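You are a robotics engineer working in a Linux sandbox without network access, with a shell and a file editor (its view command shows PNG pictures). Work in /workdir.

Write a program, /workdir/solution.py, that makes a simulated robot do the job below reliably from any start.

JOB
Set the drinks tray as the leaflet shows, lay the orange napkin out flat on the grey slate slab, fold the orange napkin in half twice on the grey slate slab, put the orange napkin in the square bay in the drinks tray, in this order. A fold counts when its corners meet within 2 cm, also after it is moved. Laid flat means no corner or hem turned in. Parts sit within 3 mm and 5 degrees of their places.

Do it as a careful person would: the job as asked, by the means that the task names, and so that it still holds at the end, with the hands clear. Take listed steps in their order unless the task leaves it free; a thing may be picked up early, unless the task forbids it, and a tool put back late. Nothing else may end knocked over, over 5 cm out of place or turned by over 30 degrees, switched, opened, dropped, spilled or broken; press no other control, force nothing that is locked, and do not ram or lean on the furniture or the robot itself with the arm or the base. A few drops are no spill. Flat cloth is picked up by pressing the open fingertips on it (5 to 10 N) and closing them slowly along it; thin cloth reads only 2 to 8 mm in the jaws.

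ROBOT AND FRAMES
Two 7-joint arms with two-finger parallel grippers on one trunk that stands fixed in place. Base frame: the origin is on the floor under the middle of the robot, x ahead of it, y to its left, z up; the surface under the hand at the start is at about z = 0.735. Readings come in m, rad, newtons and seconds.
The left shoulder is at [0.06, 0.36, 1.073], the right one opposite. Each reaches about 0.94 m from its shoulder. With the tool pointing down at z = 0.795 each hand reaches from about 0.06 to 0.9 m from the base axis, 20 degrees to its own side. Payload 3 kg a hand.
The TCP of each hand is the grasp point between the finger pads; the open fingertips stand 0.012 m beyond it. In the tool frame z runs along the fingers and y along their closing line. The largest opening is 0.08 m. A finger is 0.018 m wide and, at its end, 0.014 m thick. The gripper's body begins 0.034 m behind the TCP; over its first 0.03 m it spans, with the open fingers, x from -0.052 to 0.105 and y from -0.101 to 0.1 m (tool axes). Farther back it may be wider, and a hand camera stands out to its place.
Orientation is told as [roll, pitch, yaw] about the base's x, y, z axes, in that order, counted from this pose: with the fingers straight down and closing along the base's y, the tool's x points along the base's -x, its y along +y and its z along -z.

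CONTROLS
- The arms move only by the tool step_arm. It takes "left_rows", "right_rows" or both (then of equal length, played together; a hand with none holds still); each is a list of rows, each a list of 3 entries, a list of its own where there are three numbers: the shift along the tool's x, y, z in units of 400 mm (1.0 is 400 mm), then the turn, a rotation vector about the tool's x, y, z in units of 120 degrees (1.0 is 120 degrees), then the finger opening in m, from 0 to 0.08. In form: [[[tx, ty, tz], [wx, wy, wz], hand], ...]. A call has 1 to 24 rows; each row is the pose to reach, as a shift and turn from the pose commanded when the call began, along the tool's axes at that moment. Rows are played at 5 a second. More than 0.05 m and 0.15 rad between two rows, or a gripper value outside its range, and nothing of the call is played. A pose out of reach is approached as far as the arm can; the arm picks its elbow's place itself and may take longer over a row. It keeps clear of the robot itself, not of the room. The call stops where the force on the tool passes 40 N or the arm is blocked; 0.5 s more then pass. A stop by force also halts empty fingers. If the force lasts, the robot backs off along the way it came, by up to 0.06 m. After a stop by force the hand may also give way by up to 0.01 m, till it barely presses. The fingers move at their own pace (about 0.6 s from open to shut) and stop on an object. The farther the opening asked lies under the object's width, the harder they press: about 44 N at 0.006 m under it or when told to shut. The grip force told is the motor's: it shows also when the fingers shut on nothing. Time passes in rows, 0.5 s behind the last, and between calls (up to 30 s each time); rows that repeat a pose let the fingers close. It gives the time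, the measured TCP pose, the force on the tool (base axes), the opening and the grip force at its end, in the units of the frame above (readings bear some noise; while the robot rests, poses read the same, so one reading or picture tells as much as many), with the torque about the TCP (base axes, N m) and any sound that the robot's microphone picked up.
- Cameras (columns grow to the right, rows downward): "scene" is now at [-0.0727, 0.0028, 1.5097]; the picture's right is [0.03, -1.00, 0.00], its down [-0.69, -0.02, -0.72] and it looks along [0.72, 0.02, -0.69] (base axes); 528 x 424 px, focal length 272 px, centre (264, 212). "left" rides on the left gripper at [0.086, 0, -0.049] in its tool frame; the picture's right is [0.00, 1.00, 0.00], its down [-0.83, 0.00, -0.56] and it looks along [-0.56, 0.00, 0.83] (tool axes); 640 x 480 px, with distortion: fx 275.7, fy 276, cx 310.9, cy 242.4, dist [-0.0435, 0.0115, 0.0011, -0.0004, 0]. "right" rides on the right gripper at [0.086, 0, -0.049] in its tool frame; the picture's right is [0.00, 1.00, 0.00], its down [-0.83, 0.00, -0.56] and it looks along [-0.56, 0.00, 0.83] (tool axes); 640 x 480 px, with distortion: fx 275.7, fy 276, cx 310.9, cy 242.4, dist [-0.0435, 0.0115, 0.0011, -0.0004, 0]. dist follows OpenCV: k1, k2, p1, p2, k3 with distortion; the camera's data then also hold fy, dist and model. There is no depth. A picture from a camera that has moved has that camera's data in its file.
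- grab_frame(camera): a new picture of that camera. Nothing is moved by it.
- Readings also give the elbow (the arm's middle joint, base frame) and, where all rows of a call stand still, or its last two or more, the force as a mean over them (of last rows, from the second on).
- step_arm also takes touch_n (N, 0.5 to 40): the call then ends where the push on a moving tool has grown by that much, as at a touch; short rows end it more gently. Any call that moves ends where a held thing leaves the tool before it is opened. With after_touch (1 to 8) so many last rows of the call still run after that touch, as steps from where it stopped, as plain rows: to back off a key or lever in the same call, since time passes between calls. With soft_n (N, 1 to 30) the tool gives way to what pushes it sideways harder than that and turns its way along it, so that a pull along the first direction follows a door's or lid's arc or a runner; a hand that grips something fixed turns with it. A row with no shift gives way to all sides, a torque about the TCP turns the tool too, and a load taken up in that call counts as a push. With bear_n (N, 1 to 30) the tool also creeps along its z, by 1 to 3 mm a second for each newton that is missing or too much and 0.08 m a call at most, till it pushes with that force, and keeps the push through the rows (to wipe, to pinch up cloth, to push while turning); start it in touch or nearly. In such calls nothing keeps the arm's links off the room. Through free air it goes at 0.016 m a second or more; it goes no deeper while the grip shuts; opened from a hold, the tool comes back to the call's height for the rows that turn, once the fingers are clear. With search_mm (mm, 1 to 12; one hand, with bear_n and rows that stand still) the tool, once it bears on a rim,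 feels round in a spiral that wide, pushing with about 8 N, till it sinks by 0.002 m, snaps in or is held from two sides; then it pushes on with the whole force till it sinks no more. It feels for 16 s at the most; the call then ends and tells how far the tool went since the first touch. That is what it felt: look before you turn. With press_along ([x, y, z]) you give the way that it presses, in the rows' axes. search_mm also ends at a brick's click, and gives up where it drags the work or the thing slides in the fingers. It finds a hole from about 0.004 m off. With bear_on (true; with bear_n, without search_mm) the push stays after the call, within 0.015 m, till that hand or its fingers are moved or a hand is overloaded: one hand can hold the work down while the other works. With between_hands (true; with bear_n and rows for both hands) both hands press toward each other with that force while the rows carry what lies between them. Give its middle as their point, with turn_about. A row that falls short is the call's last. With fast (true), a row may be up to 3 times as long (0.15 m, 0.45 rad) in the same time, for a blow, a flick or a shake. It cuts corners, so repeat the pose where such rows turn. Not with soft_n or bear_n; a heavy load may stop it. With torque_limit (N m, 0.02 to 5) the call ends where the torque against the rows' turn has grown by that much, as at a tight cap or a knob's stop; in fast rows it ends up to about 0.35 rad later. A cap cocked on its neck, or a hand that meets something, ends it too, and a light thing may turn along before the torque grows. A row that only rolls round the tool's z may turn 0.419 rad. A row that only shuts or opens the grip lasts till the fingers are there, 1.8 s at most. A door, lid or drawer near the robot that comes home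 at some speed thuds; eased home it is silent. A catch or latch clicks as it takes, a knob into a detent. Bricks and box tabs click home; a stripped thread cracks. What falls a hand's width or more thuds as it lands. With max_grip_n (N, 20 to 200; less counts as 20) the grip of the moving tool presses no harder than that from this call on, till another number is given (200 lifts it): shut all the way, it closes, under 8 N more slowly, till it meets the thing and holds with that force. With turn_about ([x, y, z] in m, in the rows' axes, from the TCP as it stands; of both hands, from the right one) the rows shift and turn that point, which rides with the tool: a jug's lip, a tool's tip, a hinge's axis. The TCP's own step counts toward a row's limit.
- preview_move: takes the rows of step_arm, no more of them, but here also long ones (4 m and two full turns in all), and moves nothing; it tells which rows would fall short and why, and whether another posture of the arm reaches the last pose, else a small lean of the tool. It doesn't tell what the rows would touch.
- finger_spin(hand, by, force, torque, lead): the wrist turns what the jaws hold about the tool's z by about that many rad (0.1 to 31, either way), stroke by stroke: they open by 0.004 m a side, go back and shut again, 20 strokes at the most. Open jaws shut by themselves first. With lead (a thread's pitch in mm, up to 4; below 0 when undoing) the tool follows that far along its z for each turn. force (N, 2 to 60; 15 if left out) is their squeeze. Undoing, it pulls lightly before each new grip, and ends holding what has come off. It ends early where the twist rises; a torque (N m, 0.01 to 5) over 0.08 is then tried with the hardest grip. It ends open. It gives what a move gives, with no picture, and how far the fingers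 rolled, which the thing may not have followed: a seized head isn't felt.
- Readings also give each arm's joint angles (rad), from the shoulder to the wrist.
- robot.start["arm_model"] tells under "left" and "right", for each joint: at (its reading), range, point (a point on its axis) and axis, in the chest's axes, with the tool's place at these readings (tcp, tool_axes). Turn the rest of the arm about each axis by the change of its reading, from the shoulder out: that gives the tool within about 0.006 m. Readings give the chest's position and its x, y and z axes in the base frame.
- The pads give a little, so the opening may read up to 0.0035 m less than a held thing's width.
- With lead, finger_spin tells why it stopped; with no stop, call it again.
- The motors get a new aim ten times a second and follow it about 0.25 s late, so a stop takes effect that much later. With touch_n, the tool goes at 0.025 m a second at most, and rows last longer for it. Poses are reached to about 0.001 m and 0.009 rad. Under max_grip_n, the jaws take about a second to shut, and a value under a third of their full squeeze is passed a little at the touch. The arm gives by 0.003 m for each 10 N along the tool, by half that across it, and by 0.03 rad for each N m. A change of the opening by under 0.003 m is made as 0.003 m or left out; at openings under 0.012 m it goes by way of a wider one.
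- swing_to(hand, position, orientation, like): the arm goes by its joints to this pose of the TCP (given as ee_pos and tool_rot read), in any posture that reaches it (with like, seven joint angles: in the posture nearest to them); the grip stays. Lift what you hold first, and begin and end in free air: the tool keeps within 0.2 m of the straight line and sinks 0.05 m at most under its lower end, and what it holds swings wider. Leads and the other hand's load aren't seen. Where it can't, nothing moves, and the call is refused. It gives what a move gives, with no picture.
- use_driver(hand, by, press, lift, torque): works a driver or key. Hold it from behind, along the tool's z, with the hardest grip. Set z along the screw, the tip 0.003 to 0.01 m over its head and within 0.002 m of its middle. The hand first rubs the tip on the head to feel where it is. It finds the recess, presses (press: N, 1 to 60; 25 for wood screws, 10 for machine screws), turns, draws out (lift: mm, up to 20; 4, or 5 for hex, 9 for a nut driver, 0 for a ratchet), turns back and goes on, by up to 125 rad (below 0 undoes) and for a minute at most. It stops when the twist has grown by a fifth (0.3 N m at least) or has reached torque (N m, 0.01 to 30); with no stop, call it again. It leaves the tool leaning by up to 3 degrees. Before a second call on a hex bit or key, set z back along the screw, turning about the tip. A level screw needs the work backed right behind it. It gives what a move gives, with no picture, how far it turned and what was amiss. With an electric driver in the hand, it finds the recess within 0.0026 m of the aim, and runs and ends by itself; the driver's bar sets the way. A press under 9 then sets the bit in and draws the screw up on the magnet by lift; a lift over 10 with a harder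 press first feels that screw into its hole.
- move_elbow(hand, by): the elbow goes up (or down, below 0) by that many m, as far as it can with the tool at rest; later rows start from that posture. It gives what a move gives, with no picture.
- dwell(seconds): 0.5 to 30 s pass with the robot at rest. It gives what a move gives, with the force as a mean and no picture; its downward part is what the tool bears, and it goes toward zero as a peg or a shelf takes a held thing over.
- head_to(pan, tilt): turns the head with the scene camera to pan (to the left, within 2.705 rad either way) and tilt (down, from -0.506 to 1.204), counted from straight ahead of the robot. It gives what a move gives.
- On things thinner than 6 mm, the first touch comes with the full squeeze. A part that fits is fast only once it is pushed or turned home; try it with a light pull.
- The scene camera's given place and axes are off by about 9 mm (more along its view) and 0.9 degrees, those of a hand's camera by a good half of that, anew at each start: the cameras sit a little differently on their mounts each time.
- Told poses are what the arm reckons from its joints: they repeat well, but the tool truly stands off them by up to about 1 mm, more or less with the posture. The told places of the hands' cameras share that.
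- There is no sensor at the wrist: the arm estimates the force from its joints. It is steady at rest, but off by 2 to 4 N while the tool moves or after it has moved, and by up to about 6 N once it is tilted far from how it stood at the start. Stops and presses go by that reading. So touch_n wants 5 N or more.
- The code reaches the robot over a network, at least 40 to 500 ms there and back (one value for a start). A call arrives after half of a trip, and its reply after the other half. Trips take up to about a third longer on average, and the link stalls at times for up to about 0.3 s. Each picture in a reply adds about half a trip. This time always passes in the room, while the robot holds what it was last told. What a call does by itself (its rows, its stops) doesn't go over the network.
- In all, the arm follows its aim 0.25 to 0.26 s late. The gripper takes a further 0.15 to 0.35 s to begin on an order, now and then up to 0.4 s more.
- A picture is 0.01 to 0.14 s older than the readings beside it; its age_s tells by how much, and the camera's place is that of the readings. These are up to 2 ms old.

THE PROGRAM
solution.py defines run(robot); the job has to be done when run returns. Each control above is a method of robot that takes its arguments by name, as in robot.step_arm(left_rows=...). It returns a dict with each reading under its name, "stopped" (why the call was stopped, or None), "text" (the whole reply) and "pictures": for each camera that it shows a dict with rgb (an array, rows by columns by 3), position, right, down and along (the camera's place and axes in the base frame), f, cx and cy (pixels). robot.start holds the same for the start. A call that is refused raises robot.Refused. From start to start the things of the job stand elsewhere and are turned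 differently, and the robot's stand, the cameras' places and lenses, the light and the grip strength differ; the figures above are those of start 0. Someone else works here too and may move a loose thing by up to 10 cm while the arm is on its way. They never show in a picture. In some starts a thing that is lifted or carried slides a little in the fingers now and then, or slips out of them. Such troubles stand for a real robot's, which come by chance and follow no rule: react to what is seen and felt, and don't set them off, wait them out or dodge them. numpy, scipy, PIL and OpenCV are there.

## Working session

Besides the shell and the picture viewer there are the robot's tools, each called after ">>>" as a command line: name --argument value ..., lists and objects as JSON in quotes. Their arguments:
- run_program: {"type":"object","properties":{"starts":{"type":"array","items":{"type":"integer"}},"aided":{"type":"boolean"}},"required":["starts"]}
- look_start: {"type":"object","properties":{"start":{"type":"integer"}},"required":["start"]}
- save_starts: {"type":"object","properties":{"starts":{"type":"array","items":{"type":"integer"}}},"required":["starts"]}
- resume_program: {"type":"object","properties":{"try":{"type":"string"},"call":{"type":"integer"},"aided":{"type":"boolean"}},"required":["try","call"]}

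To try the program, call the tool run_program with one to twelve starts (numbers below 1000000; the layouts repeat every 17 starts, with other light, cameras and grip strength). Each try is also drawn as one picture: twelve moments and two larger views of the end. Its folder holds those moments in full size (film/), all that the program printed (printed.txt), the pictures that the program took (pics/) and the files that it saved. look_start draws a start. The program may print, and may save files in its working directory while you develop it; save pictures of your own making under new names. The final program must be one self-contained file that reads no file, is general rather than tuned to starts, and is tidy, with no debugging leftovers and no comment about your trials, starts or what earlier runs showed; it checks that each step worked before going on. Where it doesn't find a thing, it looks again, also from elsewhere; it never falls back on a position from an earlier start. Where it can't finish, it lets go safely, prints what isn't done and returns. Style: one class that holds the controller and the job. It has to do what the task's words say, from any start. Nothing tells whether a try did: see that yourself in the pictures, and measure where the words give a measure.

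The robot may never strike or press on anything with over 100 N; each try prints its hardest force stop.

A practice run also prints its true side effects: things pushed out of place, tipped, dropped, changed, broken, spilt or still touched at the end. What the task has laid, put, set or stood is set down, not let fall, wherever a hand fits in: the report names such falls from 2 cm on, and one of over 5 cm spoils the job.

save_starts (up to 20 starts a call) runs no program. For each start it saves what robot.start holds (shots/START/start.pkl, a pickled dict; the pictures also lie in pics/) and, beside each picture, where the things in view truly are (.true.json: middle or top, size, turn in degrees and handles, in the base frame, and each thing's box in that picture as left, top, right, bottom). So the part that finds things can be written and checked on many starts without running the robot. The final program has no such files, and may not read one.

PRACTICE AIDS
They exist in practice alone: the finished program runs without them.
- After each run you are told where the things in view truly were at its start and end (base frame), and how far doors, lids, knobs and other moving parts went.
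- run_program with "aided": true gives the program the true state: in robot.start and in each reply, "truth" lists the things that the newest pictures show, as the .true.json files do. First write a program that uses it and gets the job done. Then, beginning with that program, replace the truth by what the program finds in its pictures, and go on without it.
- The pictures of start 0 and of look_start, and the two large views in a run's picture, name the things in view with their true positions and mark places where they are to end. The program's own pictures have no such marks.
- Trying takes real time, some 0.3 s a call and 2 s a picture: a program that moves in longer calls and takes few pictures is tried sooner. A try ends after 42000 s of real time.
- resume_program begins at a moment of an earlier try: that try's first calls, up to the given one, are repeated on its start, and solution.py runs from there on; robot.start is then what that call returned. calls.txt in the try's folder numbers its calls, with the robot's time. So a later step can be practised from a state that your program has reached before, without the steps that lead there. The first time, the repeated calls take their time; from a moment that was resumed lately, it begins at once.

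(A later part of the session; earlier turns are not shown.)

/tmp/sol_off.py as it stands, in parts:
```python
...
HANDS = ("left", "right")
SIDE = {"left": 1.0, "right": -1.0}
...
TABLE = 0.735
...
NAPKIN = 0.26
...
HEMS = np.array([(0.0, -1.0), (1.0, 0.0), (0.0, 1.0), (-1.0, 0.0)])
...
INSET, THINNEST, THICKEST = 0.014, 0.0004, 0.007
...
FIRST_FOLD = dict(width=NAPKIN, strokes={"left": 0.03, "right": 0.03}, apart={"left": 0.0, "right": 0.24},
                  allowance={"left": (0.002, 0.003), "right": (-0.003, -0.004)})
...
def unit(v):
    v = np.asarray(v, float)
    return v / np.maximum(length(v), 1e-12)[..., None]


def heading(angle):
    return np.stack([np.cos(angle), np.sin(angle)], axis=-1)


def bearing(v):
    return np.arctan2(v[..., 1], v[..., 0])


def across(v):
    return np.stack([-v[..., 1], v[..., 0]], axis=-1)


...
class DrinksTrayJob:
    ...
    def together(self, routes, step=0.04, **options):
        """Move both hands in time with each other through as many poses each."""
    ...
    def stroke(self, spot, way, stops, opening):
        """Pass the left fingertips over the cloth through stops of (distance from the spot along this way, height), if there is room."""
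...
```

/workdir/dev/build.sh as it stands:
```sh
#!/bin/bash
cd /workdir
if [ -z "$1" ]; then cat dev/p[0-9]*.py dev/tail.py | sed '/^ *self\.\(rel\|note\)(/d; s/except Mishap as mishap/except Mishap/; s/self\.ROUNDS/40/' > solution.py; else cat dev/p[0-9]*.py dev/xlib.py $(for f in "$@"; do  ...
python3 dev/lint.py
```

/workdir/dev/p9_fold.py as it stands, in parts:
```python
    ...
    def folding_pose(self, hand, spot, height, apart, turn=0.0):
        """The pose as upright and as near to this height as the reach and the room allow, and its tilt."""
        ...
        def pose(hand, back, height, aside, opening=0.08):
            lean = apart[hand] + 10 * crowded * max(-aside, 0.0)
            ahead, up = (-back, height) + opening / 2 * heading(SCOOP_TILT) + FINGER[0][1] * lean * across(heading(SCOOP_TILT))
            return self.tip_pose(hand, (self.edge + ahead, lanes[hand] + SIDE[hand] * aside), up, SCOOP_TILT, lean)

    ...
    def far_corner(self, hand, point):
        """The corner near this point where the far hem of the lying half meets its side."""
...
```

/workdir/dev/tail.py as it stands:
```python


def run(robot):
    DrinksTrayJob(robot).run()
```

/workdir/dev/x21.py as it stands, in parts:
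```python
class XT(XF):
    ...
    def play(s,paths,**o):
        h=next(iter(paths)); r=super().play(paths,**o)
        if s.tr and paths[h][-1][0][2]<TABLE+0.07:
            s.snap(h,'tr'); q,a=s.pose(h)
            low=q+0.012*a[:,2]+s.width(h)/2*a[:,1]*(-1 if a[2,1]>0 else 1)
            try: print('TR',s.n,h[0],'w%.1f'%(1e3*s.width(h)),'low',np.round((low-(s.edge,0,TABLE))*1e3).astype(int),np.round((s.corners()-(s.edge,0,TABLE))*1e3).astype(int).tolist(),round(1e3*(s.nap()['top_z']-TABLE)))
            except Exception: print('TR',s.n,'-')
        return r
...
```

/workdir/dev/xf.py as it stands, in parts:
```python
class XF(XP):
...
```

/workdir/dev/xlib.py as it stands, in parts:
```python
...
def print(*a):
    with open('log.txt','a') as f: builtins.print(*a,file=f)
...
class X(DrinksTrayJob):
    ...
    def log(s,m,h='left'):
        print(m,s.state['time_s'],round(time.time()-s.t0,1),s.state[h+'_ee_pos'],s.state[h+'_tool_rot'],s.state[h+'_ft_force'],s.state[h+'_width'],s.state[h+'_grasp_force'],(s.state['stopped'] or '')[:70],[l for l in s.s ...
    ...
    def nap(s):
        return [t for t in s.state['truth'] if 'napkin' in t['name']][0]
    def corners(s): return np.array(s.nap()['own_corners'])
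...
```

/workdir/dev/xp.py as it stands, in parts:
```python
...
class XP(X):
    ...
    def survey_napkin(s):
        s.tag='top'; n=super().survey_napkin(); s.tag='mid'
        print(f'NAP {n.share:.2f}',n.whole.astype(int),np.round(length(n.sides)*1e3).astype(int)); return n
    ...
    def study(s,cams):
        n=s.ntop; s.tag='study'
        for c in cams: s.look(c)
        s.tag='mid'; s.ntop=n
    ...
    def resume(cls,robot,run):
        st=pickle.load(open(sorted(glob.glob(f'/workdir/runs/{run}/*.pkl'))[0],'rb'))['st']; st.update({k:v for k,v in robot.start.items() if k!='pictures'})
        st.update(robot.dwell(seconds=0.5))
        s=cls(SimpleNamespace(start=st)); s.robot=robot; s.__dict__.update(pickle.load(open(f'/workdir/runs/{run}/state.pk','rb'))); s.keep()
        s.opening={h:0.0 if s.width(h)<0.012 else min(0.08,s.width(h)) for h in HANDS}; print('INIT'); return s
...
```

```bash
cd /workdir; grep "^TR\|^REL\|^C \|^NOTE\|MISHAP\|^DO\|!" runs/045_start138/log.txt | cut -c1-170 | head -90
```

```text
C 1 [[832, 125, 1], [573, 116, 1], [573, 373, 12], [833, 384, 1]] top 12 open 0.96 gaps [257 259 259 260 359 373]
DO fold 1 608.4
DO draw_hem 1 608.4
  !left [ 0.6 -0.6 14.2] 616.5 11.6 [0.6082, 0.2456, 0.7492] [0.002, -0.002, 0.019] [-0.3, -0.1, -0.2] 0.069 0.0 stopped in row 6 (left hand): the force on the tool chang
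C 2 [[753, 135, 1], [504, 122, -13], [490, 383, -3], [754, 391, 1]] top 7 open 0.94 gaps [250 256 262 264 362 368]
NOTE [0.4965 0.492 ] 0.5114999999999988
TR 3 l w80.0 low [-45 418 -27] [[242, 135, 1], [-7, 122, -13], [-21, 383, -3], [243, 391, 1]] 7
TR 4 r w80.0 low [-46  89 -26] [[242, 135, 1], [-7, 122, -13], [-21, 383, -3], [243, 391, 1]] 7
TR 5 r w80.0 low [-46 169 -24] [[242, 135, 1], [-7, 122, -13], [-21, 383, -3], [243, 391, 1]] 7
TR 6 r w80.0 low [ -4 170   5] [[242, 135, 1], [-14, 127, 3], [-21, 383, -4], [243, 391, 1]] 19
TR 7 r w1.7 low [ -3 170   7] [[242, 135, 1], [-17, 127, 7], [-21, 382, -4], [242, 391, 1]] 19
TR 8 r w1.7 low [ -4 169   7] [[241, 134, 1], [-18, 126, 7], [-21, 382, -4], [242, 390, 1]] 19
TR 9 l w80.0 low [-44 339 -26] [[241, 133, 1], [-19, 126, 7], [-21, 382, -4], [242, 390, 1]] 18
TR 10 l w80.0 low [ -2 338   4] [[241, 133, 1], [-19, 126, 7], [-21, 375, 14], [242, 390, 1]] 23
TR 11 l w2.5 low [  1 339   7] [[238, 136, 1], [-19, 126, 7], [-23, 371, 13], [232, 396, 1]] 23
TR 12 l w7.6 low [ -2 369   5] [[238, 136, 1], [-19, 126, 7], [-4, 386, 7], [233, 396, 1]] 19
TR 13 l w1.9 low [ -2 368   6] [[237, 137, 1], [-19, 126, 7], [-3, 385, 8], [230, 398, 1]] 18
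TR 14 l w2.5 low [ -4 369   4] [[237, 137, 1], [-19, 126, 7], [-5, 386, 6], [230, 398, 1]] 18
TR 15 r w7.6 low [ -3 169   6] [[237, 137, 1], [-20, 129, 7], [-5, 386, 6], [230, 398, 1]] 22
TR 16 r w7.6 low [ -3 139   7] [[237, 137, 1], [-13, 124, 23], [-5, 386, 6], [230, 398, 1]] 24
TR 17 r w1.7 low [ -4 139   6] [[237, 137, 1], [-15, 125, 23], [-5, 386, 6], [230, 398, 1]] 23
TR 18 r w1.7 low [ -4 139   7] [[237, 137, 1], [-15, 125, 24], [-5, 386, 6], [230, 398, 1]] 24
REL shut left 2.5 [[17, -1, 2]]
REL shut right 1.7 [[9, 0, 23]]
REL apex left 2.1 [[17, 0, 2]]
REL apex right 1.7 [[9, 0, 22]]
REL down left 2.1 [[17, -1, 3], [12, 29, -9]]
REL down right 1.7 [[9, 36, -7], [9, 1, 22]]
C 23 [[683, 142, 1], [697, 149, 6], [668, 403, 14], [674, 400, 1]] top 20 open 0.49 gaps [ 15  16 252 256 258 262]
NOTE [ 0.0011 -0.0096 -0.0019] 0.0078 [np.float64(0.0038), np.float64(0.0131)]
DO turn_napkin 23 727.1
  !left [ 0.5 -0.6 14.6] 739.5 244.4 [0.6214, 0.2681, 0.7496] [-0.002, 0.0, -3.056] [-0.2, -0.5, 0.2] 0.0798 0.1 stopped in row 5 (left hand): the force on the tool chang
C 24 [[824, 310, 1], [818, 325, 6], [562, 323, 14], [564, 329, 1]] top 20 open 0.49 gaps [ 14  17 254 256 261 263]
DO fold 24 749.3
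DO draw_hem 24 749.3
  !left [ 0.5 -0.1 15. ] 757.6 272.8 [0.5967, 0.2619, 0.75] [0.002, -0.004, -0.086] [-0.1, 0.1, 1.2] 0.0692 0.0 stopped in row 5 (left hand): the force on the tool change
C 25 [[752, 320, 1], [742, 338, 6], [489, 298, 10], [492, 317, -7]] top 22 open 0.5 gaps [ 21  26 251 256 260 264]
NOTE [0.4893 0.4893] 0.5114999999999988
TR 26 l w80.0 low [-46 352 -26] [[241, 320, 1], [231, 338, 6], [-22, 298, 10], [-19, 317, -7]] 22
TR 27 r w80.0 low [-48 155 -25] [[241, 320, 1], [231, 338, 6], [-22, 298, 10], [-19, 317, -7]] 22
TR 28 r w80.0 low [-45 205 -25] [[241, 320, 1], [231, 338, 6], [-22, 298, 10], [-19, 317, -7]] 22
TR 29 r w80.0 low [ -4 205   5] [[241, 320, 1], [231, 338, 6], [-21, 300, 14], [-20, 317, -4]] 27
TR 30 r w2.1 low [ -4 205   7] [[239, 318, 1], [228, 335, 6], [-23, 303, 17], [-23, 317, -4]] 22
TR 31 r w2.3 low [ -4 205   7] [[239, 317, 1], [228, 335, 6], [-23, 303, 16], [-23, 317, -5]] 22
TR 32 l w80.0 low [-47 279 -24] [[239, 317, 1], [228, 335, 6], [-24, 303, 16], [-23, 317, -5]] 22
TR 33 l w80.0 low [ -4 279   7] [[239, 317, 1], [228, 335, 6], [-6, 303, 35], [-18, 316, 23]] 35
TR 34 l w8.2 low [ -4 278   7] [[239, 317, 1], [228, 335, 6], [-5, 303, 35], [-17, 315, 23]] 35
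TR 35 l w8.2 low [ -3 305   6] [[238, 317, 1], [228, 335, 6], [-15, 318, 26], [-13, 317, 22]] 26
TR 36 l w2.3 low [ -4 302   5] [[239, 317, 1], [228, 335, 6], [-17, 317, 25], [-15, 315, 21]] 25
TR 37 l w2.3 low [ -4 304   5] [[239, 317, 1], [228, 335, 6], [-17, 318, 25], [-14, 316, 21]] 25
REL shut left 2.3 [[11, 0, 26], [10, 0, 21]]
REL shut right 2.3 []
REL apex left 2.3 [[12, 0, 25], [11, 0, 21]]
REL apex right 2.3 []
REL down left 2.3 [[-1, 28, -8], [15, 23, -3], [11, 0, 25], [11, 0, 21]]
REL down right 2.3 []
C 42 [[681, 304, 1], [675, 322, 4], [680, 319, 7], [674, 319, 9]] top 16 open 0.26 gaps [ 6  6  7 16 18 19]
NOTE [-0.0034  0.0047 -0.0015] 0.0036 [np.float64(0.0039)]
DO stow 42 861.6
DO turn_napkin 43 872.2
  !left [-0.1 -0.6 16. ] 884.0 480.6 [0.6164, 0.2498, 0.751] [-0.007, 0.003, -3.115] [-1.2, 0.4, 1.8] 0.0794 0.1 stopped in row 5 (left hand): the force on the tool chang
C 44 [[562, 217, 1], [566, 197, 4], [562, 199, 6], [570, 197, 9]] top 14 open 0.25 gaps [ 5  6  9 19 21 23]
DO draw_hem 44 900.0
  !left [ 0.2 -1.  16.1] 907.6 524.7 [0.5967, 0.2621, 0.7511] [0.0, -0.002, 0.005] [-0.5, 0.3, 3.0] 0.0686 0.1 stopped in row 5 (left hand): the force on the tool changed
C 45 [[494, 219, -6], [496, 198, 2], [491, 200, 5], [500, 198, 6]] top 14 open 0.25 gaps [ 6  6  9 22 23 25]
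NOTE [0.4938 0.4933] 0.5114999999999988
TR 46 r w79.6 low [-45 192 -27] [[-17, 219, -6], [-15, 198, 2], [-20, 200, 5], [-11, 198, 6]] 14
TR 47 r w79.6 low [-44 243 -27] [[-17, 219, -6], [-15, 198, 2], [-20, 200, 5], [-11, 198, 6]] 14
TR 48 r w79.6 low [ -2 243   4] [[-15, 220, 17], [-13, 199, 14], [-16, 201, 18], [-8, 199, 18]] 22
TR 49 r w3.2 low [ -2 244   7] [[-18, 222, 17], [-20, 202, 14], [-15, 202, 25], [-10, 201, 23]] 25
TR 50 r w3.4 low [ -3 244   6] [[-18, 222, 17], [-20, 202, 13], [-15, 202, 25], [-10, 201, 22]] 25
REL shut right 3.4 [[22, -7, 18], [42, -11, 16], [42, 0, 23], [43, 2, 17]]
REL stow right 3.2 [[21, -10, 18], [42, -13, 16], [42, -4, 22], [44, 1, 17]]
REL stow right 3.2 [[21, -9, 18], [42, -11, 16], [41, -2, 23], [44, 2, 17]]
REL stow right 3.2 [[23, -7, 18], [41, -12, 17], [41, -5, 22], [43, 3, 17]]
C bay [[687, -254, 9], [688, -274, 12], [686, -272, 15], [694, -276, 16]] top 30 open 0.26 gaps [ 4  7  9 19 20 24]
NOTE [-0.0009 -0.001  -0.0068] 0.0042 []
```

```bash
cd /workdir; cat dev/t_dec.py; grep "^SHOT \(19\|2[0-3]\) " runs/045_start138/log.txt | cut -c1-170;  for h in left right; do python3 dev/t_dec.py 043 1 $h | cut -c1-200; done
```

```text
# decomposition of the landing error: argv = prefix, fold no., hand
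exec(open('/workdir/dev/off.py').read())
F=int(sys.argv[2]); H=sys.argv[3]; rows=[]
f2=lambda a:'(%3d,%3d)'%tuple(np.round(1e3*a[:2]))
print('run   goal-L1   grip(y,depth) tip-goal  L1 landg  L1 wipe  top-tip@down  settles  final  turn')
for r in G(sys.argv[1]+'_start*'):
    L=open(r+'/log.txt').read().split('\n')
    S=[(i,l) for i,l in enumerate(L) if l.startswith('SHOT') and 'open' in l]
    for i,l in enumerate(L):
        if not l.startswith('REL down left'): continue
        k=max(n for n,(a,_) in enumerate(S) if a<i)
        if k+1>=len(S) or (float(S[k+1][1].split()[5])<.4)!=(F==2): continue
        def get(n):
            j,v=full(glob.glob(r+'/%03d*.pkl'%int(S[n][1].split()[1]))[0]); j.__dict__.update({k:x for k,x in pickle.load(open(r+'/state.pk','rb')).items() if k in('slab','stage')})
            return j,v,np.array(truth([v],'napkin')[0]['own_corners'])
        g={}
        for h,n in (('left',k-2),('right',k-1)):
            j,v,A=get(n); j.look=lambda c:v
            try: g[h]=j.far_corner(h,np.array([j.slab[0,0]+.138,j.pose(h)[0][1]+SIDE[h]*.012]))
            except Mishap: g[h]=np.zeros(2)
        j,v,D=get(k); p,a=j.pose(H); tip=p+.012*a[:,2]; E=get(k+1)[2]
        if F==1:
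            side=np.argsort(np.abs(D[:,1]-tip[1]))[:2]; lo,top=sorted(side,key=lambda n:A[n,2])
        else:
            n=k
            while float(S[n][1].split()[5])<.85: n-=1
            C=get(n)[2]; lo,top=sorted(np.argsort(C[:,0])[2:],key=lambda i:C[i,1])
        rel=(D[top]-tip)@a*[1,1,-1]
        row=[g[H]-A[lo,:2],rel[[0,2]],tip[:2]-g[H],(D[lo]-A[lo])[:2],(E[lo]-D[lo])[:2],(D[top]-tip)[:2],(E[top]-D[top]-E[lo]+D[lo])[:2],(E[top]-E[lo])[:2]]; rows.append(row)
        print(r[-3:],*map(f2,row),'%.2f'%bearing(-across(g['left']-g['right'])),'z%d,%d'%(1e3*(A[lo,2]-TABLE),1e3*(E[top,2]-TABLE)))
print('avg',*map(f2,np.mean(rows,0))); print(' sd',*map(f2,np.std(rows,0)))
SHOT 19 study 675.1 open 0.94 top 0.759 [[748, 137, 1], [496, 125, 24], [506, 386, 6], [741, 398, 1]] sides [261. 253. 262. 235.]
SHOT 20 mid 680.7 open 0.55 top 0.855 [[677, 139, 1], [550, 124, 120], [553, 384, 101], [669, 398, 1]] sides [259. 175. 261. 154.]
SHOT 21 mid 680.7 open 0.56 top 0.854 [[677, 139, 1], [550, 124, 119], [553, 384, 101], [669, 398, 1]] sides [259. 174. 261. 154.]
SHOT 22 study 685.9 open 0.47 top 0.764 [[683, 141, 1], [648, 133, 29], [644, 403, 13], [674, 399, 1]] sides [258.  46. 271.  33.]
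SHOT 23 top 727.1 open 0.49 top 0.755 [[683, 142, 1], [697, 149, 6], [668, 403, 14], [674, 400, 1]] sides [258.  16. 256.  15.]
run   goal-L1   grip(y,depth) tip-goal  L1 landg  L1 wipe  top-tip@down  settles  final  turn
130 ( -2,  1) ( 16, 13) (-21,-12) (  3,  1) (  0, -1) (  0, 16) ( 19, -6) ( -7, -2) -0.00 z1,2
131 ( -1,  3) ( 16, 18) (-23,-12) (  1,  0) ( -1,  1) (  0, 16) ( 25, -7) (  0,  0) -0.01 z1,10
132 ( -2,  3) ( 14, 21) (-23,-10) (  5,  1) (  1,  1) (  0, 14) ( 22, -2) ( -7,  4) -0.00 z1,1
134 (  1, -1) ( 24, -3) (-30,-10) ( 12,  1) (  0,  0) ( -3, 24) ( 26, -3) (-18,  9) -0.00 z1,12
134 (  3,  0) ( 15, 13) (-22,-11) (  7,  0) (  3,  1) (  0, 15) ( 22,-11) ( -4, -7) -0.02 z9,9
135 ( -2,  4) ( 16, 17) (-24,-13) (  1, -1) ( -1, -1) (  1, 16) ( 24, -8) ( -2,  0) -0.04 z1,11
136 (  0,  0) ( 16, 20) (-22,-12) (  7,  2) (  0,  1) (  0, 16) ( 20, -1) ( -9,  1) -0.01 z1,10
138 ( -5,  8) ( 23,  9) (-24, -7) (  0, -1) (  0,  1) ( 20, 21) ( 18,  8) (  9, 31) -0.11 z1,1
138 (  4, 14) ( 17, 17) (-24,-13) (  9,  1) (  4,  6) ( -1, 17) ( 20,-22) ( -9, -5) -0.01 z18,17
139 (  4,  3) ( 13, 17) (-24,-10) (  2,  4) (  2,  0) (  1, 13) ( 22, -1) (  0,  1) -0.02 z11,5
140 ( 13,  0) ( 18, 14) (-26,-13) (  6,  0) ( 11, -1) (  0, 18) ( 13, -1) ( -6,  5) -0.01 z15,3
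140 ( 11, -2) ( 15, 18) (-26,-10) (  7,  1) (  3,  0) (  0, 15) ( 13, -1) ( -9,  1) -0.02 z16,14
141 ( -3,  0) ( 17, 17) (-23,-13) (  4,  1) (  0,  0) (  0, 17) ( 26, -1) ( -4,  2) -0.01 z1,1
avg (  2,  3) ( 17, 15) (-24,-11) (  5,  1) (  2,  1) (  2, 17) ( 21, -4) ( -5,  3)
 sd (  5,  4) (  3,  6) (  2,  2) (  3,  1) (  3,  2) (  5,  3) (  4,  7) (  6,  9)
run   goal-L1   grip(y,depth) tip-goal  L1 landg  L1 wipe  top-tip@down  settles  final  turn
130 ( -2, -2) ( 13, 16) (-28, 10) ( -7,  0) (  1, -1) (  0,-16) ( 22,  1) ( -1, -7) -0.00 z1,1
131 (  2, -3) ( 12, 25) (-29, 13) (  6,  1) (  2, -3) (  1,-18) ( 43, 11) ( 11,  2) -0.01 z13,17
132 ( -1, -5) (  7, 19) (-28, 11) ( -4,  0) ( -1,  1) ( -1,-11) ( 26,  5) (  0,  0) -0.00 z1,12
134 ( -1, -4) (  0, 14) (-34, 11) ( -8,  1) (  2,  1) (  0, -3) ( 36,  6) (  9,  9) -0.00 z1,4
134 ( -5, -7) (  6, 19) (-31, 12) ( -5, -1) (  0,  1) (  0,-11) ( 26, -1) ( -5, -6) -0.02 z1,1
135 (  1, -1) (  7, 29) (-27, 13) (  3,  1) (  0, -3) (  5,-14) ( 33,  5) (  9,  1) -0.04 z1,1
136 ( -2, -4) ( 10, 21) (-29, 12) ( -4, -1) ( -1,  1) (  0,-15) ( 32,  8) (  6,  2) -0.01 z1,8
138 (  8, 21) (-17,-11) (-24, 11) (  0,  1) ( 14,  2) (  5, 19) ( 14, -3) (  2, 47) -0.11 z1,2
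138 (  7, -8) ( 18, 17) (-30, 12) (  1, -2) (  4, -3) (  0,-22) ( 22,  6) ( -3, -9) -0.01 z20,7
139 (  6, -3) ( 15, 15) (-27, 11) ( 13,  7) (  4, -7) (  0,-18) ( 41, 12) (  7, -5) -0.02 z19,10
140 (  5, -2) (  9, 16) (-28, 12) (  1,  1) (  0,  0) ( -1,-13) ( 26, 10) (  1,  6) -0.01 z1,14
140 ( -1, -7) ( 13,  0) (-29, 11) ( -3, -2) (  0,  0) ( -1,-13) ( 17,  7) (-11,  0) -0.02 z13,18
141 (  5,  2) ( 11, 22) (-26, 12) (  0,  1) (  2,  1) ( -4,-16) ( 28,  3) (  3,  0) -0.01 z8,10
avg (  2, -2) (  8, 15) (-28, 12) ( -1,  1) (  2, -1) (  0,-12) ( 28,  5) (  2,  3)
 sd (  4,  7) (  8, 10) (  2,  1) (  5,  2) (  4,  2) (  2, 10) (  8,  4) (  6, 14)
```

```bash
cd /workdir; cat > dev/t_free.py <<'E'
# fold landing error against where the lying corner was pulled to
import sys,glob,json,re,numpy as np
C=lambda l:np.array(json.loads(l[l.index('[['):l.index(']]')+2]))
F=int(sys.argv[1])
for pre in sys.argv[2:]:
  R=[]
  for r in sorted(glob.glob(f'/workdir/runs/{pre}*')):
    try: L=open(r+'/log.txt').read().split('\n')
    except OSError: continue
    for i,l in enumerate(L):
        if not l.startswith('REL down left'): continue
        a=next(k for k in range(i,0,-1) if L[k].startswith('REL apex left')); s=next(k for k in range(i,0,-1) if L[k].startswith('REL shut left'))
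        e=next((x for x in L[i:] if x.startswith('C ')),None)
        if e is None or 'open' not in L[a-1]: continue
        E=C(e); A=C(L[a-1])
        if (float(e.split('open')[1].split()[0])<.4)!=(F==2): continue
        if F==1:
            lo=sorted(np.argsort(A[:,0])[2:],key=lambda k:-A[k,1]); top=sorted(np.argsort(A[:,0])[:2],key=lambda k:-A[k,1])
            dep=[(json.loads(L[s+h].split(None,4)[4]) or [[99,99,99]])[0] for h in (0,1)]
            row=[(A[lo[h],0]-679,dep[h][2],dep[h][0],*(E[top[h]]-E[lo[h]])[:2]) for h in (0,1)]
        else:
            lo=np.argsort(A[:,0])[2:]; top=np.argsort(A[:,0])[:2]; dep=np.array(json.loads(L[s].split(None,4)[4]))
            if len(dep)!=2: continue
            row=[(A[lo,0].max()-679,dep[:,2].max(),dep[:,0].max(),*(E[top].max(0)-E[lo].max(0))[:2])]*2
        R.append(row); print(r[-3:],*['| u%4d dep%3d,%3d err%4d,%3d'%x for x in row])
  R=np.array(R,float)
  for h in (0,1):
    X=R[:,h]; X=X[(np.abs(X[:,3:])<20).all(1)&(X[:,1]<50)]
    p=np.polyfit(X[:,0],X[:,3],1); print(pre,h,len(X),'err',X[:,3:].mean(0).round(1),X[:,3:].std(0).round(1),'vs u',p.round(2),(X[:,3]-np.polyval(p,X[:,0])).std().round(1),'corr dep',np.corrcoef(X[:,1],X[:,3])[0,1].round(2),'u sd',X[:,0].std().round(1))
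E
python3 dev/t_free.py 1 041 043 | cut -c1-150;  python3 dev/t_free.py 2 041 043 | grep err\ \\[
```

```text
118 | u   2 dep 17, 10 err   0, -6 | u   0 dep 18, 16 err   0, -3
118 | u  -3 dep 17, 17 err  -9,  3 | u   1 dep 20, 12 err   0, -3
119 | u   4 dep 15, 14 err -10,  2 | u   0 dep 16, 12 err   8, -1
119 | u   2 dep 17, 16 err  -4, -4 | u   3 dep 19, 11 err  -2,  0
120 | u  -1 dep 16, 18 err   3,  3 | u  -4 dep 19, 12 err   8, -1
120 | u  -1 dep 14, 16 err  -6,  1 | u  -1 dep 21,  9 err   3,  8
121 | u  -5 dep 10, 27 err -13, 32 | u -40 dep-27, -3 err -14, 52
121 | u  -2 dep 20, 13 err   3, -6 | u -16 dep  1, 19 err   0,-17
123 | u  -2 dep 16, 17 err  -3, -2 | u  -2 dep 23,  3 err   0, -6
124 | u   7 dep 16, 17 err  -6,  0 | u  -2 dep -3, 16 err   2,  0
124 | u   2 dep  0, 16 err -20,  4 | u   0 dep  2, 18 err   2,  2
126 | u   1 dep 19, 16 err  -3,  2 | u  -7 dep 26,  4 err   9,  2
126 | u   2 dep -5, 20 err -20, -3 | u   0 dep  0, 17 err  -4, -6
126 | u   4 dep -7, 19 err  -7, -1 | u  -1 dep 20, 12 err  -6,  0
127 | u   4 dep 16, 12 err  -1,  0 | u  -1 dep 17, 15 err   1, -4
127 | u  -2 dep 23, 13 err  -2,  0 | u   0 dep 20, 12 err  -2, -6
128 | u   2 dep 18, 13 err  -2,  6 | u  -2 dep 24,  8 err  18,  9
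128 | u   3 dep 16, 14 err  -3, -8 | u   1 dep  2, 17 err  -5, -5
129 | u   0 dep 14, 13 err   1, -7 | u  10 dep 11, 16 err  -4, -4
041 0 16 err [-3.1 -1.1] [3.7 4. ] vs u [-0.4  -2.61] 3.6 corr dep 0.34 u sd 2.8
041 1 18 err [ 1.6 -1.9] [5.8 5.6] vs u [-0.36  1.14] 5.5 corr dep 0.39 u sd 4.8
130 | u   2 dep 13, 16 err  -7, -2 | u   1 dep 16, 13 err  -1, -7
131 | u   0 dep 19, 16 err   0,  0 | u  -7 dep 24, 11 err  11,  2
132 | u   3 dep 21, 14 err  -7,  4 | u   2 dep 20,  7 err   0,  0
134 | u   7 dep -3, 23 err -18,  9 | u   8 dep 14,  0 err   9,  9
134 | u   2 dep 14, 15 err  -4, -7 | u   5 dep 20,  7 err  -5, -6
135 | u   1 dep 17, 16 err  -2,  0 | u -14 dep 30,  7 err   9,  1
136 | u   3 dep 18, 16 err  -9,  1 | u   2 dep 20, 10 err   6,  2
138 | u  -3 dep 15, 32 err   9, 31 | u -43 dep-23,-13 err   2, 47
138 | u   2 dep 17, 16 err  -9, -5 | u  -4 dep 17, 18 err  -3, -9
139 | u   1 dep 17, 13 err   0,  1 | u  -7 dep 14, 15 err   7, -5
140 | u  -9 dep 14, 18 err  -6,  5 | u  -3 dep 16,  9 err   1,  6
140 | u  -7 dep 17, 15 err  -9,  1 | u  -1 dep  1, 13 err -11,  0
141 | u   2 dep 18, 17 err  -4,  2 | u  -8 dep 22, 11 err   3,  0
043 0 12 err [-6.2  0.8] [4.7 4.1] vs u [-0.3  -6.08] 4.6 corr dep 0.72 u sd 4.2
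043 1 12 err [ 2.2 -0.6] [6.3 5.1] vs u [-0.33  1.45] 6.0 corr dep 0.63 u sd 6.0
041 0 15 err [-3.5  1.7] [4.5 5. ] vs u [ 0.48 -2.93] 4.2 corr dep 0.53 u sd 3.2
041 1 15 err [-3.5  1.7] [4.5 5. ] vs u [ 0.48 -2.93] 4.2 corr dep 0.53 u sd 3.2
043 0 9 err [ 1.6 -0.2] [4.9 4.5] vs u [-0.53  0.27] 4.5 corr dep 0.62 u sd 3.9
043 1 9 err [ 1.6 -0.2] [4.9 4.5] vs u [-0.53  0.27] 4.5 corr dep 0.62 u sd 3.9
```

```bash
cd /workdir; grep -A1 "_FOLD = " dev/bak041/p0_head.py; cat > dev/t_stow.py <<'E'
# layer offsets (relative to the top layer, in the napkin's own frame after fold 2) through turn, slide and stow
import sys,glob,json,numpy as np
C=lambda l:np.array(json.loads(l[l.index('[['):l.index(']]')+2]))
for r in sorted(sum((glob.glob(f'/workdir/runs/{a}*') for a in sys.argv[1:]),[])):
    try: L=open(r+'/log.txt').read().split('\n')
    except OSError: continue
    for i,l in enumerate(L):
        if not l.startswith('C bay'): continue
        a=next(k for k in range(i,0,-1) if L[k].startswith('DO stow')); a=next(k for k in range(a,0,-1) if L[k].startswith('C '))
        S=[x for x in L[a:i+1] if x.startswith('C ')]; A=C(S[0]); o=np.argsort(A[:,2]); out=[]
        for n,x in enumerate(S):
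            c=C(x)[o]; d=(c[:3]-c[3])[:,:2]*(-1 if n else 1); out.append(' '.join('%3d,%3d'%tuple(v) for v in d)+' [%2s]'%x.split('gaps')[1].strip(' []').split()[-1])
        print(r[-3:],' | '.join(out[:2]+out[-2:]))
E
python3 dev/t_stow.py 038 041 043 045 | cut -c1-170
```

```text
FIRST_FOLD = dict(width=NAPKIN, strokes={"left": 0.03, "right": 0.03}, apart={"left": 0.0, "right": 0.24},
                  allowance={"left": (0.002, 0.003), "right": (0.001, -0.004)})
SECOND_FOLD = dict(width=NAPKIN / 2, strokes={"left": 0.025, "right": 0.0}, apart={"left": 0.12, "right": 0.24},
                   allowance={"left": (-0.006, 0.005), "right": (-0.006, -0.002)})
t83  -6,  9   2, -2  -3,  6 [15] |  -5, 10   2, -1  -3,  7 [15] |  -7,  9   3, -1  -1,  7 [16] |  -2,  7   4, -2   2,  6 [12]
t85  -4,  6  -2,  5   2, -7 [15] |  -3,  7  -1,  5   1, -7 [15] |  -8,  7  -4,  6   1, -7 [19] |   1,  5   5,  2   4, -9 [16]
t86  22,-10  11,  6  13, -2 [27] |  21, -9  12,  6  12, -1 [27] |  17,-12   8,  3   9, -5 [30] |  17, -9  10,  6   8, -4 [23]
t87  -2,  2   3, -2  -4,  6 [11] |  -1,  2   4, -3  -4,  6 [12] |  -2,  1   4, -3  -3,  6 [11] |   5, -5   6, -7   5,  1 [10]
t89 -17,  9  -6, 16  -5,  2 [20] | -15, 11  -3, 16  -5,  3 [20] | -15,  8  -9, 15  -4,  3 [20] |  -9,  9   0, 12  -4,  3 [15]
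t90  -3,  3   0,  3   4,  0 [14] |  -2,  5   1,  4   4,  0 [14] |  -3,  4   0,  3   4,  0 [16] |   1,  4   6,  3   7,  0 [15]
t91  14,-14  20,-15  17,-13 [26] |  12,-17  16,-13  13,-11 [23] |  13,-17  17,-13  14,-11 [24] |   7,-20   8,-13   5,-11 [23]
t92  -6,  8  -3, 12   4, -3 [17] |  -5,  8  -2, 12   3, -3 [16] |  -8,  8  -2, 13   2, -3 [17] |   0,  7   4, 11   6, -5 [16]
118  -1, -2   0,  4   3, -1 [ 6] |  -1, -1   0,  4   2, -1 [ 5] |  -2, -1  -1,  4   2, -1 [ 7] |   1, -2   3,  4   5, -3 [ 7]
119   7, -3   1,  1   6, -4 [16] |   7, -3   1,  1   7, -4 [15] |   5, -3   0,  0   6, -4 [19] |   8, -5   2, -1   8, -7 [16]
120  -7,  3   0, -2   2, -2 [13] |  -6,  4   1, -2   2, -2 [12] |  -7,  3  -2, -1   1, -1 [14] |   0,  3   3, -2   4, -1 [12]
124   6, -9   6, -7   4,  4 [15] |   7,-10   6, -8   5,  2 [16] |   5,-10   5, -7   4,  3 [16] |   6, -9   5, -6   5,  2 [13]
127   5,  0   8,  2   3,  2 [11] |   7, -1  10,  1   4,  1 [13] |   5, -1   8,  1   3,  2 [12] |   6, -2  11,  1   6,  1 [15]
128   5,-10   5,  1   0, -1 [16] |   4,-11   6,  0   0, -1 [16] |  -6,-12   4, -1  -1, -2 [25] |   5,-12   7, -2   2, -2 [18]
130  -7,  5  -1,  6   1, -6 [14] |  -6,  6   0,  6  -1, -5 [13] |  -8,  6  -1,  6  -1, -5 [15] |  -2,  6   6,  4   3, -6 [14]
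131   7,-13   4,  1   6, -2 [17] |   6,-14   4,  0   6, -3 [17] |   5,-14   3,  0   6, -3 [17] |   8,-17   7, -3   9, -7 [19]
132 -11,  9  -9,  8 -11, 12 [16] | -11,  9  -9,  8 -10, 11 [16] | -14,  9  -9,  7 -10, 12 [19] |  -8,  7  -8,  6  -7, 10 [14]
134  -1, -3  -6,  2  -1, -3 [ 9] |   0, -3  -5,  2  -1, -3 [ 9] |  -1, -3  -7,  2   0, -3 [14] |   4, -4   0,  1   3, -5 [ 8]
135   2, -5  -1,  4   3,  1 [ 9] |   2, -7   0,  2   3,  0 [ 9] |   0, -6  -2,  1   2,  0 [10] |   3, -7   2,  2   5, -1 [10]
136  -5, -3   4, -3  -6,  4 [12] |  -4, -2   4, -4  -5,  4 [12] |  -6, -2   3, -4  -5,  4 [12] |  -4, -2   4, -6  -2,  4 [12]
138  -8,  9  -4, 11 -10,  2 [12] |  -7, 10  -5, 11  -9,  3 [12] |  -6, 11  -5, 12  -9,  3 [13] |  -8, 12  -7, 13 -11,  4 [15]
139   7,-14   4,  1   7, -1 [17] |   8,-19   5,  0   9, -3 [22] |   7,-19   4,  0   9, -3 [22] |  10,-22   7, -2  12, -7 [25]
141   0, -6   0, -3  -2,  0 [ 7] |   0, -4   1, -2  -2,  2 [ 7] |   1, -5   1, -3  -2,  1 [10] |   2, -5   1, -2  -5,  2 [10]
138   7,-15   1,  3   6,  0 [19] |   8,-20   4,  0   8, -2 [23] |   6,-21   4,  0   9, -2 [25] |   7,-22   6, -2   8, -4 [24]
```

```bash
cd /workdir; sed -i "s|'z%d,%d'%(1e3\*(A\[lo,2\]-TABLE),1e3\*(E\[top,2\]-TABLE)))|'z%d,%d'%(1e3*(A[lo,2]-TABLE),1e3*(E[top,2]-TABLE)),'tilt %.2f h%d y%d'%(np.arcsin(a[0,2]),1e3*(tip[2]-TABLE),1e3*tip[1]))|" dev/t_dec.py; python3 dev/t_dec.py 04[35] 1 right | cut -c1-200; python3 dev/t_dec.py 04[35] 2 left | cut -c1-200;
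```

```text
run   goal-L1   grip(y,depth) tip-goal  L1 landg  L1 wipe  top-tip@down  settles  final  turn
130 ( -2, -2) ( 13, 16) (-28, 10) ( -7,  0) (  1, -1) (  0,-16) ( 22,  1) ( -1, -7) -0.00 z1,1 tilt 0.00 h10 y182
131 (  2, -3) ( 12, 25) (-29, 13) (  6,  1) (  2, -3) (  1,-18) ( 43, 11) ( 11,  2) -0.01 z13,17 tilt 0.00 h8 y117
132 ( -1, -5) (  7, 19) (-28, 11) ( -4,  0) ( -1,  1) ( -1,-11) ( 26,  5) (  0,  0) -0.00 z1,12 tilt 0.00 h9 y117
134 ( -1, -4) (  0, 14) (-34, 11) ( -8,  1) (  2,  1) (  0, -3) ( 36,  6) (  9,  9) -0.00 z1,4 tilt 0.01 h9 y188
134 ( -5, -7) (  6, 19) (-31, 12) ( -5, -1) (  0,  1) (  0,-11) ( 26, -1) ( -5, -6) -0.02 z1,1 tilt 0.00 h8 y180
135 (  1, -1) (  7, 29) (-27, 13) (  3,  1) (  0, -3) (  5,-14) ( 33,  5) (  9,  1) -0.04 z1,1 tilt 0.01 h9 y168
136 ( -2, -4) ( 10, 21) (-29, 12) ( -4, -1) ( -1,  1) (  0,-15) ( 32,  8) (  6,  2) -0.01 z1,8 tilt 0.00 h8 y217
138 (  8, 21) (-17,-11) (-24, 11) (  0,  1) ( 14,  2) (  5, 19) ( 14, -3) (  2, 47) -0.11 z1,2 tilt 0.03 h9 y145
138 (  7, -8) ( 18, 17) (-30, 12) (  1, -2) (  4, -3) (  0,-22) ( 22,  6) ( -3, -9) -0.01 z20,7 tilt 0.01 h10 y141
139 (  6, -3) ( 15, 15) (-27, 11) ( 13,  7) (  4, -7) (  0,-18) ( 41, 12) (  7, -5) -0.02 z19,10 tilt 0.01 h10 y185
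140 (  5, -2) (  9, 16) (-28, 12) (  1,  1) (  0,  0) ( -1,-13) ( 26, 10) (  1,  6) -0.01 z1,14 tilt 0.00 h10 y173
140 ( -1, -7) ( 13,  0) (-29, 11) ( -3, -2) (  0,  0) ( -1,-13) ( 17,  7) (-11,  0) -0.02 z13,18 tilt 0.00 h9 y177
141 (  5,  2) ( 11, 22) (-26, 12) (  0,  1) (  2,  1) ( -4,-16) ( 28,  3) (  3,  0) -0.01 z8,10 tilt 0.21 h13 y210
138 ( -3, -3) (  9, 22) (-27, 11) (  6,  2) (  0,  1) (  1,-14) ( 49, 15) ( 14,  7) 0.02 z1,6 tilt -0.00 h9 y147
avg (  1, -2) (  8, 16) (-28, 12) (  0,  1) (  2, -1) (  0,-12) ( 30,  6) (  3,  3)
 sd (  4,  7) (  8, 10) (  2,  1) (  6,  2) (  4,  2) (  2,  9) ( 10,  5) (  7, 13)
run   goal-L1   grip(y,depth) tip-goal  L1 landg  L1 wipe  top-tip@down  settles  final  turn
130 ( 10, -2) ( 11, 21) (-26,-19) (  2,  0) ( -2,  2) ( -1, 13) ( 26,  3) (  7, -5) 0.11 z1,7 tilt 0.01 h9 y296
131 (  2, 11) ( 12, 15) (-28,-15) (  3, -1) (  1,  1) (  1, 14) ( 21,  2) ( -7, 13) -0.03 z4,9 tilt -0.01 h11 y283
132 (  3,  1) ( 14, 19) (-25,-18) (  0,  0) ( 29,  2) ( -2, 16) ( 25,  0) (  2, -1) 0.09 z1,8 tilt 0.01 h12 y243
134 ( 10, -2) ( 14, 20) (-25,-16) (  4,  0) (  3, -1) ( -1, 16) ( 26,  0) (  6, -2) 0.06 z1,8 tilt 0.00 h10 y289
135 (  2,  4) ( 12, 17) (-26,-17) (  2,  0) ( -1,  0) ( -2, 14) ( 25,  4) ( -2,  5) 0.11 z1,8 tilt 0.02 h10 y285
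136 (  4,  3) ( 16, 20) (-24,-18) (  0,  1) ( -1, -1) ( -2, 18) ( 27,  1) (  5,  3) 0.10 z1,5 tilt 0.01 h9 y321
138 (  4,  0) ( 21, 23) (-30,-16) (  2, -1) (  3, -1) ( -1, 24) ( 35,  0) (  6,  9) 0.02 z3,1 tilt 0.00 h10 y304
139 (  1, 13) ( 15, 16) (-26,-15) (  2, -1) (  0,  1) (  0, 17) ( 21, -1) ( -7, 14) 0.01 z1,8 tilt 0.00 h10 y288
141 (  2,  6) ( 17, 20) (-28,-16) (  2,  0) (  1, -1) ( -1, 19) ( 26, -3) ( -2,  6) 0.00 z7,7 tilt -0.01 h9 y325
138 ( -3, 16) ( 11, 21) (-29,-18) ( -4, -1) (  1,  1) ( -1, 13) ( 22,  2) ( -7, 15) 0.07 z1,9 tilt 0.01 h8 y302
avg (  4,  5) ( 14, 19) (-27,-17) (  1,  0) (  3,  0) ( -1, 16) ( 25,  1) (  0,  6)
 sd (  4,  6) (  3,  2) (  2,  1) (  2,  1) (  9,  1) (  1,  3) (  4,  2) (  6,  7)
```

```bash
cd /workdir; grep -n "grab_frame" runs/045_start138/calls.txt | awk -F: '$1>330' | head -14 | tr '\n' ';'; echo; sed -n '345,362p' runs/045_start138/calls.txt | cut -c1-60 | tr '\n' ';'; python3 dev/crop.py 3 0.8 0 0 640 480 runs/045_start138/02[0-2]*.pkl 2>&1 | tail -2; cat dev/crop.py | head -20
```

```text
331:331 663.1 s grab_frame;333:333 665.3 s grab_frame;335:335 666.9 s grab_frame;337:337 668.6 s grab_frame;339:339 670.1 s grab_frame;341:341 672.3 s grab_frame;343:343 674.3 s grab_frame;345:345 675.3 s grab_frame;346:346 675.4 s grab_frame;348:348 680.9 s grab_frame;349:349 681.1 s grab_frame;351:351 685.9 s grab_frame;362:362 727.2 s grab_frame;370:370 749.4 s grab_frame;
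345 675.3 s grab_frame;346 675.4 s grab_frame;347 680.7 s step_arm;348 680.9 s grab_frame;349 681.1 s grab_frame;350 685.9 s step_arm;351 685.9 s grab_frame;352 688.0 s step_arm;353 691.5 s step_arm;354 697.0 s step_arm;355 698.8 s step_arm;356 703.7 s swing_to;357 708.8 s step_arm;358 713.5 s swing_to;359 719.3 s step_arm;360 723.4 s step_arm;361 727.1 s step_arm;362 727.2 s grab_frame;# usage: crop.py cols scale x0 y0 x1 y1 files...
exec(open('/workdir/dev/off.py').read())
c,sc=int(sys.argv[1]),float(sys.argv[2]); x0,y0,x1,y1=map(int,sys.argv[3:7])
save([label(cv2.resize(pickle.load(open(f,'rb'))['pic']['rgb'][y0:y1,x0:x1],None,fx=sc,fy=sc,interpolation=cv2.INTER_CUBIC if sc>1 else cv2.INTER_AREA),f.split('start')[1][:-4]) for f in sys.argv[7:]],c)
```

View /workdir/v/a.png

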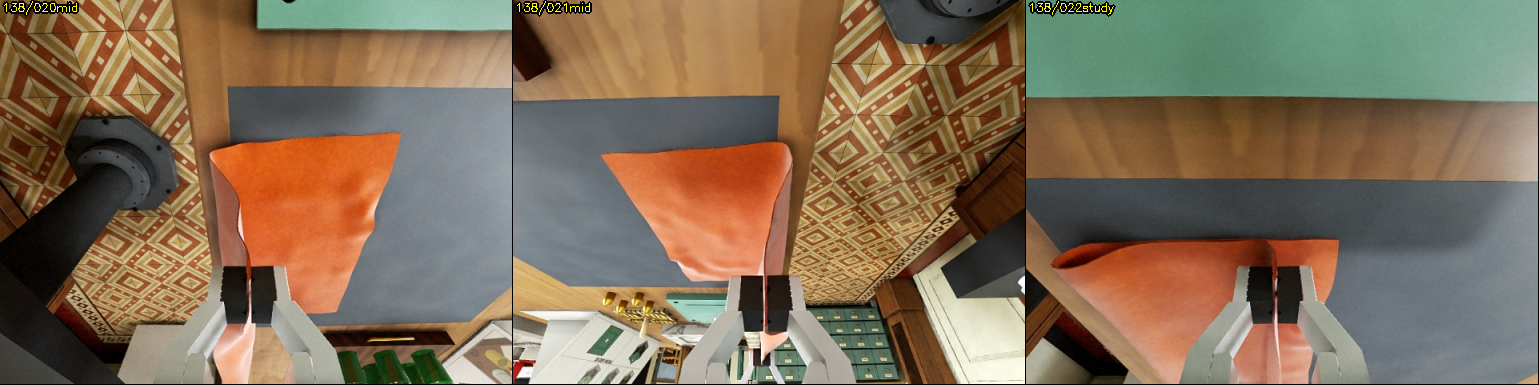

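```bash
cd /workdir; cat > dev/x22.py <<'E'
class XT(XF):
    def tr(s,m):
        s.study(['right']); C=s.corners(); print('TR',m,s.n,np.round((C-(0,0,TABLE))*1e3).astype(int).tolist(),round(1e3*(s.nap()['top_z']-TABLE)),[np.round((s.pose(h)[0]+.012*s.pose(h)[1][:,2]-(0,0,TABLE))*1e3).astype(int).tolist() for h in HANDS])
    def land(s,apart,allowance,spare,width):
        def go(spots, stops, step, turn=0.0):
            routes = {hand: [s.folding_pose(hand, spot + ahead * heading(turn), height, apart[hand], turn)[0] for ahead, height in stops] for hand, spot in spots.items()}
            s.together(routes, step)
        far=s.slab[0, 0] + 0.008 + NAPKIN / 2
        goals = {hand: s.far_corner(hand, np.array([far, s.pose(hand)[0][1]+SIDE[hand]*.012])) for hand in HANDS}
        line = unit(goals["left"] - goals["right"]); turn=bearing(-across(line))
        spots = {hand: goals[hand] - SIDE[hand] * INSET * line + spare[hand] * across(line) + allowance[hand] for hand in HANDS}
        s.tr('apex')
        go(spots, ((-0.062, 0.08), (-0.026, 0.048), (-0.008, 0.026), (0.0, 0.009)), 0.008, turn); s.tr('down')
        s.play({hand: [(*s.pose(hand), 0.02)] * 3 for hand in HANDS}); s.pinching.clear(); s.tr('open')
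        for stop in ((0.01, 0.01), (0.02, 0.01), (0.03, 0.01), (0.02, 0.06)):
            go(spots, [stop], 0.008, turn); s.tr(stop)
        layers = 0.003 + 0.0025 * NAPKIN / width
        s.stroke((goals["left"] + goals["right"]) / 2, HEMS[1], ((-0.045, 0.016), (-0.022, 0.014), *[(-0.005, layers)] * 2, (0.0, 0.04)), 0.07)
        s.survey_napkin()
@guarded
def run(robot):
    s=XT.resume(robot,'045_start138'); s.steps_done=2; s.pinching=set(HANDS)
    s.land(FIRST_FOLD['apart'],FIRST_FOLD['allowance'],{'left':.0257,'right':.0235},NAPKIN)
    print('END')
E
dev/build.sh xp.py xf.py x22.py
```

```text
UNUSED {'run'}
```

>>> resume_program --try "045_start138" --call 347 --aided true

```text
start 138: the program ran to its end; ended at 735 s after 25 calls; force stops 0; side effects: none; picture: runs/046_start138/film.png
truly, at the start (base frame, m): walnut drinks tray middle [0.768, -0.121, 0.746], turned 89.0 degrees; walnut wine decanter middle [0.834, -0.383, 0.799], turned -37.0 degrees; amber glass stopper middle [0.655, -0.351, 0.753], turned 99.0 degrees; green liqueur glass middle [0.524, -0.009, 0.762], turned -158.0 degrees; green liqueur glass middle [0.607, -0.051, 0.762], turned -98.0 degrees; green liqueur glass middle [0.612, -0.175, 0.762], turned 101.0 degrees; green liqueur glass middle [0.569, 0.068, 0.762], turned -89.0 degrees; green liqueur glass middle [0.612, -0.257, 0.762], turned -163.0 degrees; green liqueur glass middle [0.525, -0.321, 0.762], turned -138.0 degrees; yellow olive pot middle [0.654, -0.425, 0.759], turned -81.0 degrees; yellow pot lid middle [0.567, -0.409, 0.75], turned -79.0 degrees; orange napkin middle [0.711, 0.222, 0.752], its own corners [[0.747, 0.256, 0.736], [0.753, 0.17, 0.764], [0.749, 0.187, 0.766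], [0.68, 0.33, 0.736]], 30% lying open; grey slate slab top [0.72, 0.263, 0.735], turned 0.0 degrees; square bay in the drinks tray top [0.766, -0.216, 0.743], turned 89.0 degrees; wooden stopper ring middle [0.738, -0.392, 0.743], turned -90.0 degrees; green roof middle [0.645, 0.547, 0.759], turned -90.0 degrees
truly, at the end (base frame, m): walnut drinks tray middle [0.768, -0.121, 0.746], turned 89.0 degrees; walnut wine decanter middle [0.723, -0.086, 0.807], turned -13.0 degrees; amber glass stopper middle [0.723, -0.085, 0.875], turned 88.0 degrees; green liqueur glass middle [0.835, -0.017, 0.77], turned -172.0 degrees; green liqueur glass middle [0.771, 0.041, 0.77], turned -90.0 degrees; green liqueur glass middle [0.707, -0.015, 0.77], turned 90.0 degrees; green liqueur glass middle [0.835, 0.04, 0.77], turned -74.0 degrees; green liqueur glass middle [0.707, 0.043, 0.77], turned 114.0 degrees; green liqueur glass middle [0.771, -0.015, 0.77], turned -116.0 degrees; yellow olive pot middle [0.818, -0.086, 0.767], turned -63.0 degrees; yellow pot lid middle [0.819, -0.086, 0.799], turned -56.0 degrees; orange napkin middle [0.619, 0.268, 0.738], its own corners [[0.682, 0.141, 0.736], [0.695, 0.148, 0.741], [0.669, 0.402, 0.75], [0.674, 0.4, 0.736]], 49% lying open; grey slate slab top [0.72, 0.263, 0.735], turned 0.0 degrees; square bay in the drinks tray top [0.766, -0.216, 0.743], turned 89.0 degrees; brass acorn cap middle [0.785, 0.465, 0.747], turned -90.0 degrees; brass acorn cap middle [0.84, 0.465, 0.747], turned -90.0 degrees
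```

```bash
cd /workdir; grep "^TR\|^C \|MISHAP\|CRASH" runs/046_start138/log.txt | cut -c1-170 | head -20; python3 dev/crop.py 4 0.9 120 130 560 400 runs/046_start138/00[4-9]*.pkl runs/046_start138/010*.pkl
```

```text
TR apex 3 [[677, 139, 1], [550, 124, 120], [552, 384, 101], [669, 398, 1]] 120 [[553, 367, 99], [550, 138, 99]]
TR down 4 [[682, 141, 1], [647, 133, 30], [645, 403, 13], [675, 399, 1]] 30 [[646, 387, 10], [647, 147, 10]]
TR open 5 [[682, 141, 1], [649, 155, 35], [637, 394, 28], [674, 400, 1]] 35 [[646, 387, 11], [648, 146, 10]]
TR (0.01, 0.01) 6 [[682, 141, 1], [665, 157, 37], [664, 402, 16], [674, 400, 1]] 37 [[656, 388, 8], [658, 146, 10]]
TR (0.02, 0.01) 7 [[682, 141, 1], [673, 156, 35], [665, 402, 16], [674, 400, 1]] 35 [[666, 387, 10], [668, 146, 14]]
TR (0.03, 0.01) 8 [[682, 141, 1], [695, 148, 6], [674, 402, 11], [674, 400, 1]] 17 [[676, 387, 10], [677, 146, 24]]
TR (0.02, 0.06) 9 [[682, 141, 1], [695, 148, 6], [669, 402, 15], [674, 400, 1]] 19 [[666, 387, 60], [668, 146, 60]]
C 10 [[682, 141, 1], [695, 148, 6], [669, 402, 15], [674, 400, 1]] top 20 open 0.49 gaps [ 15  16 253 255 259 262]
```

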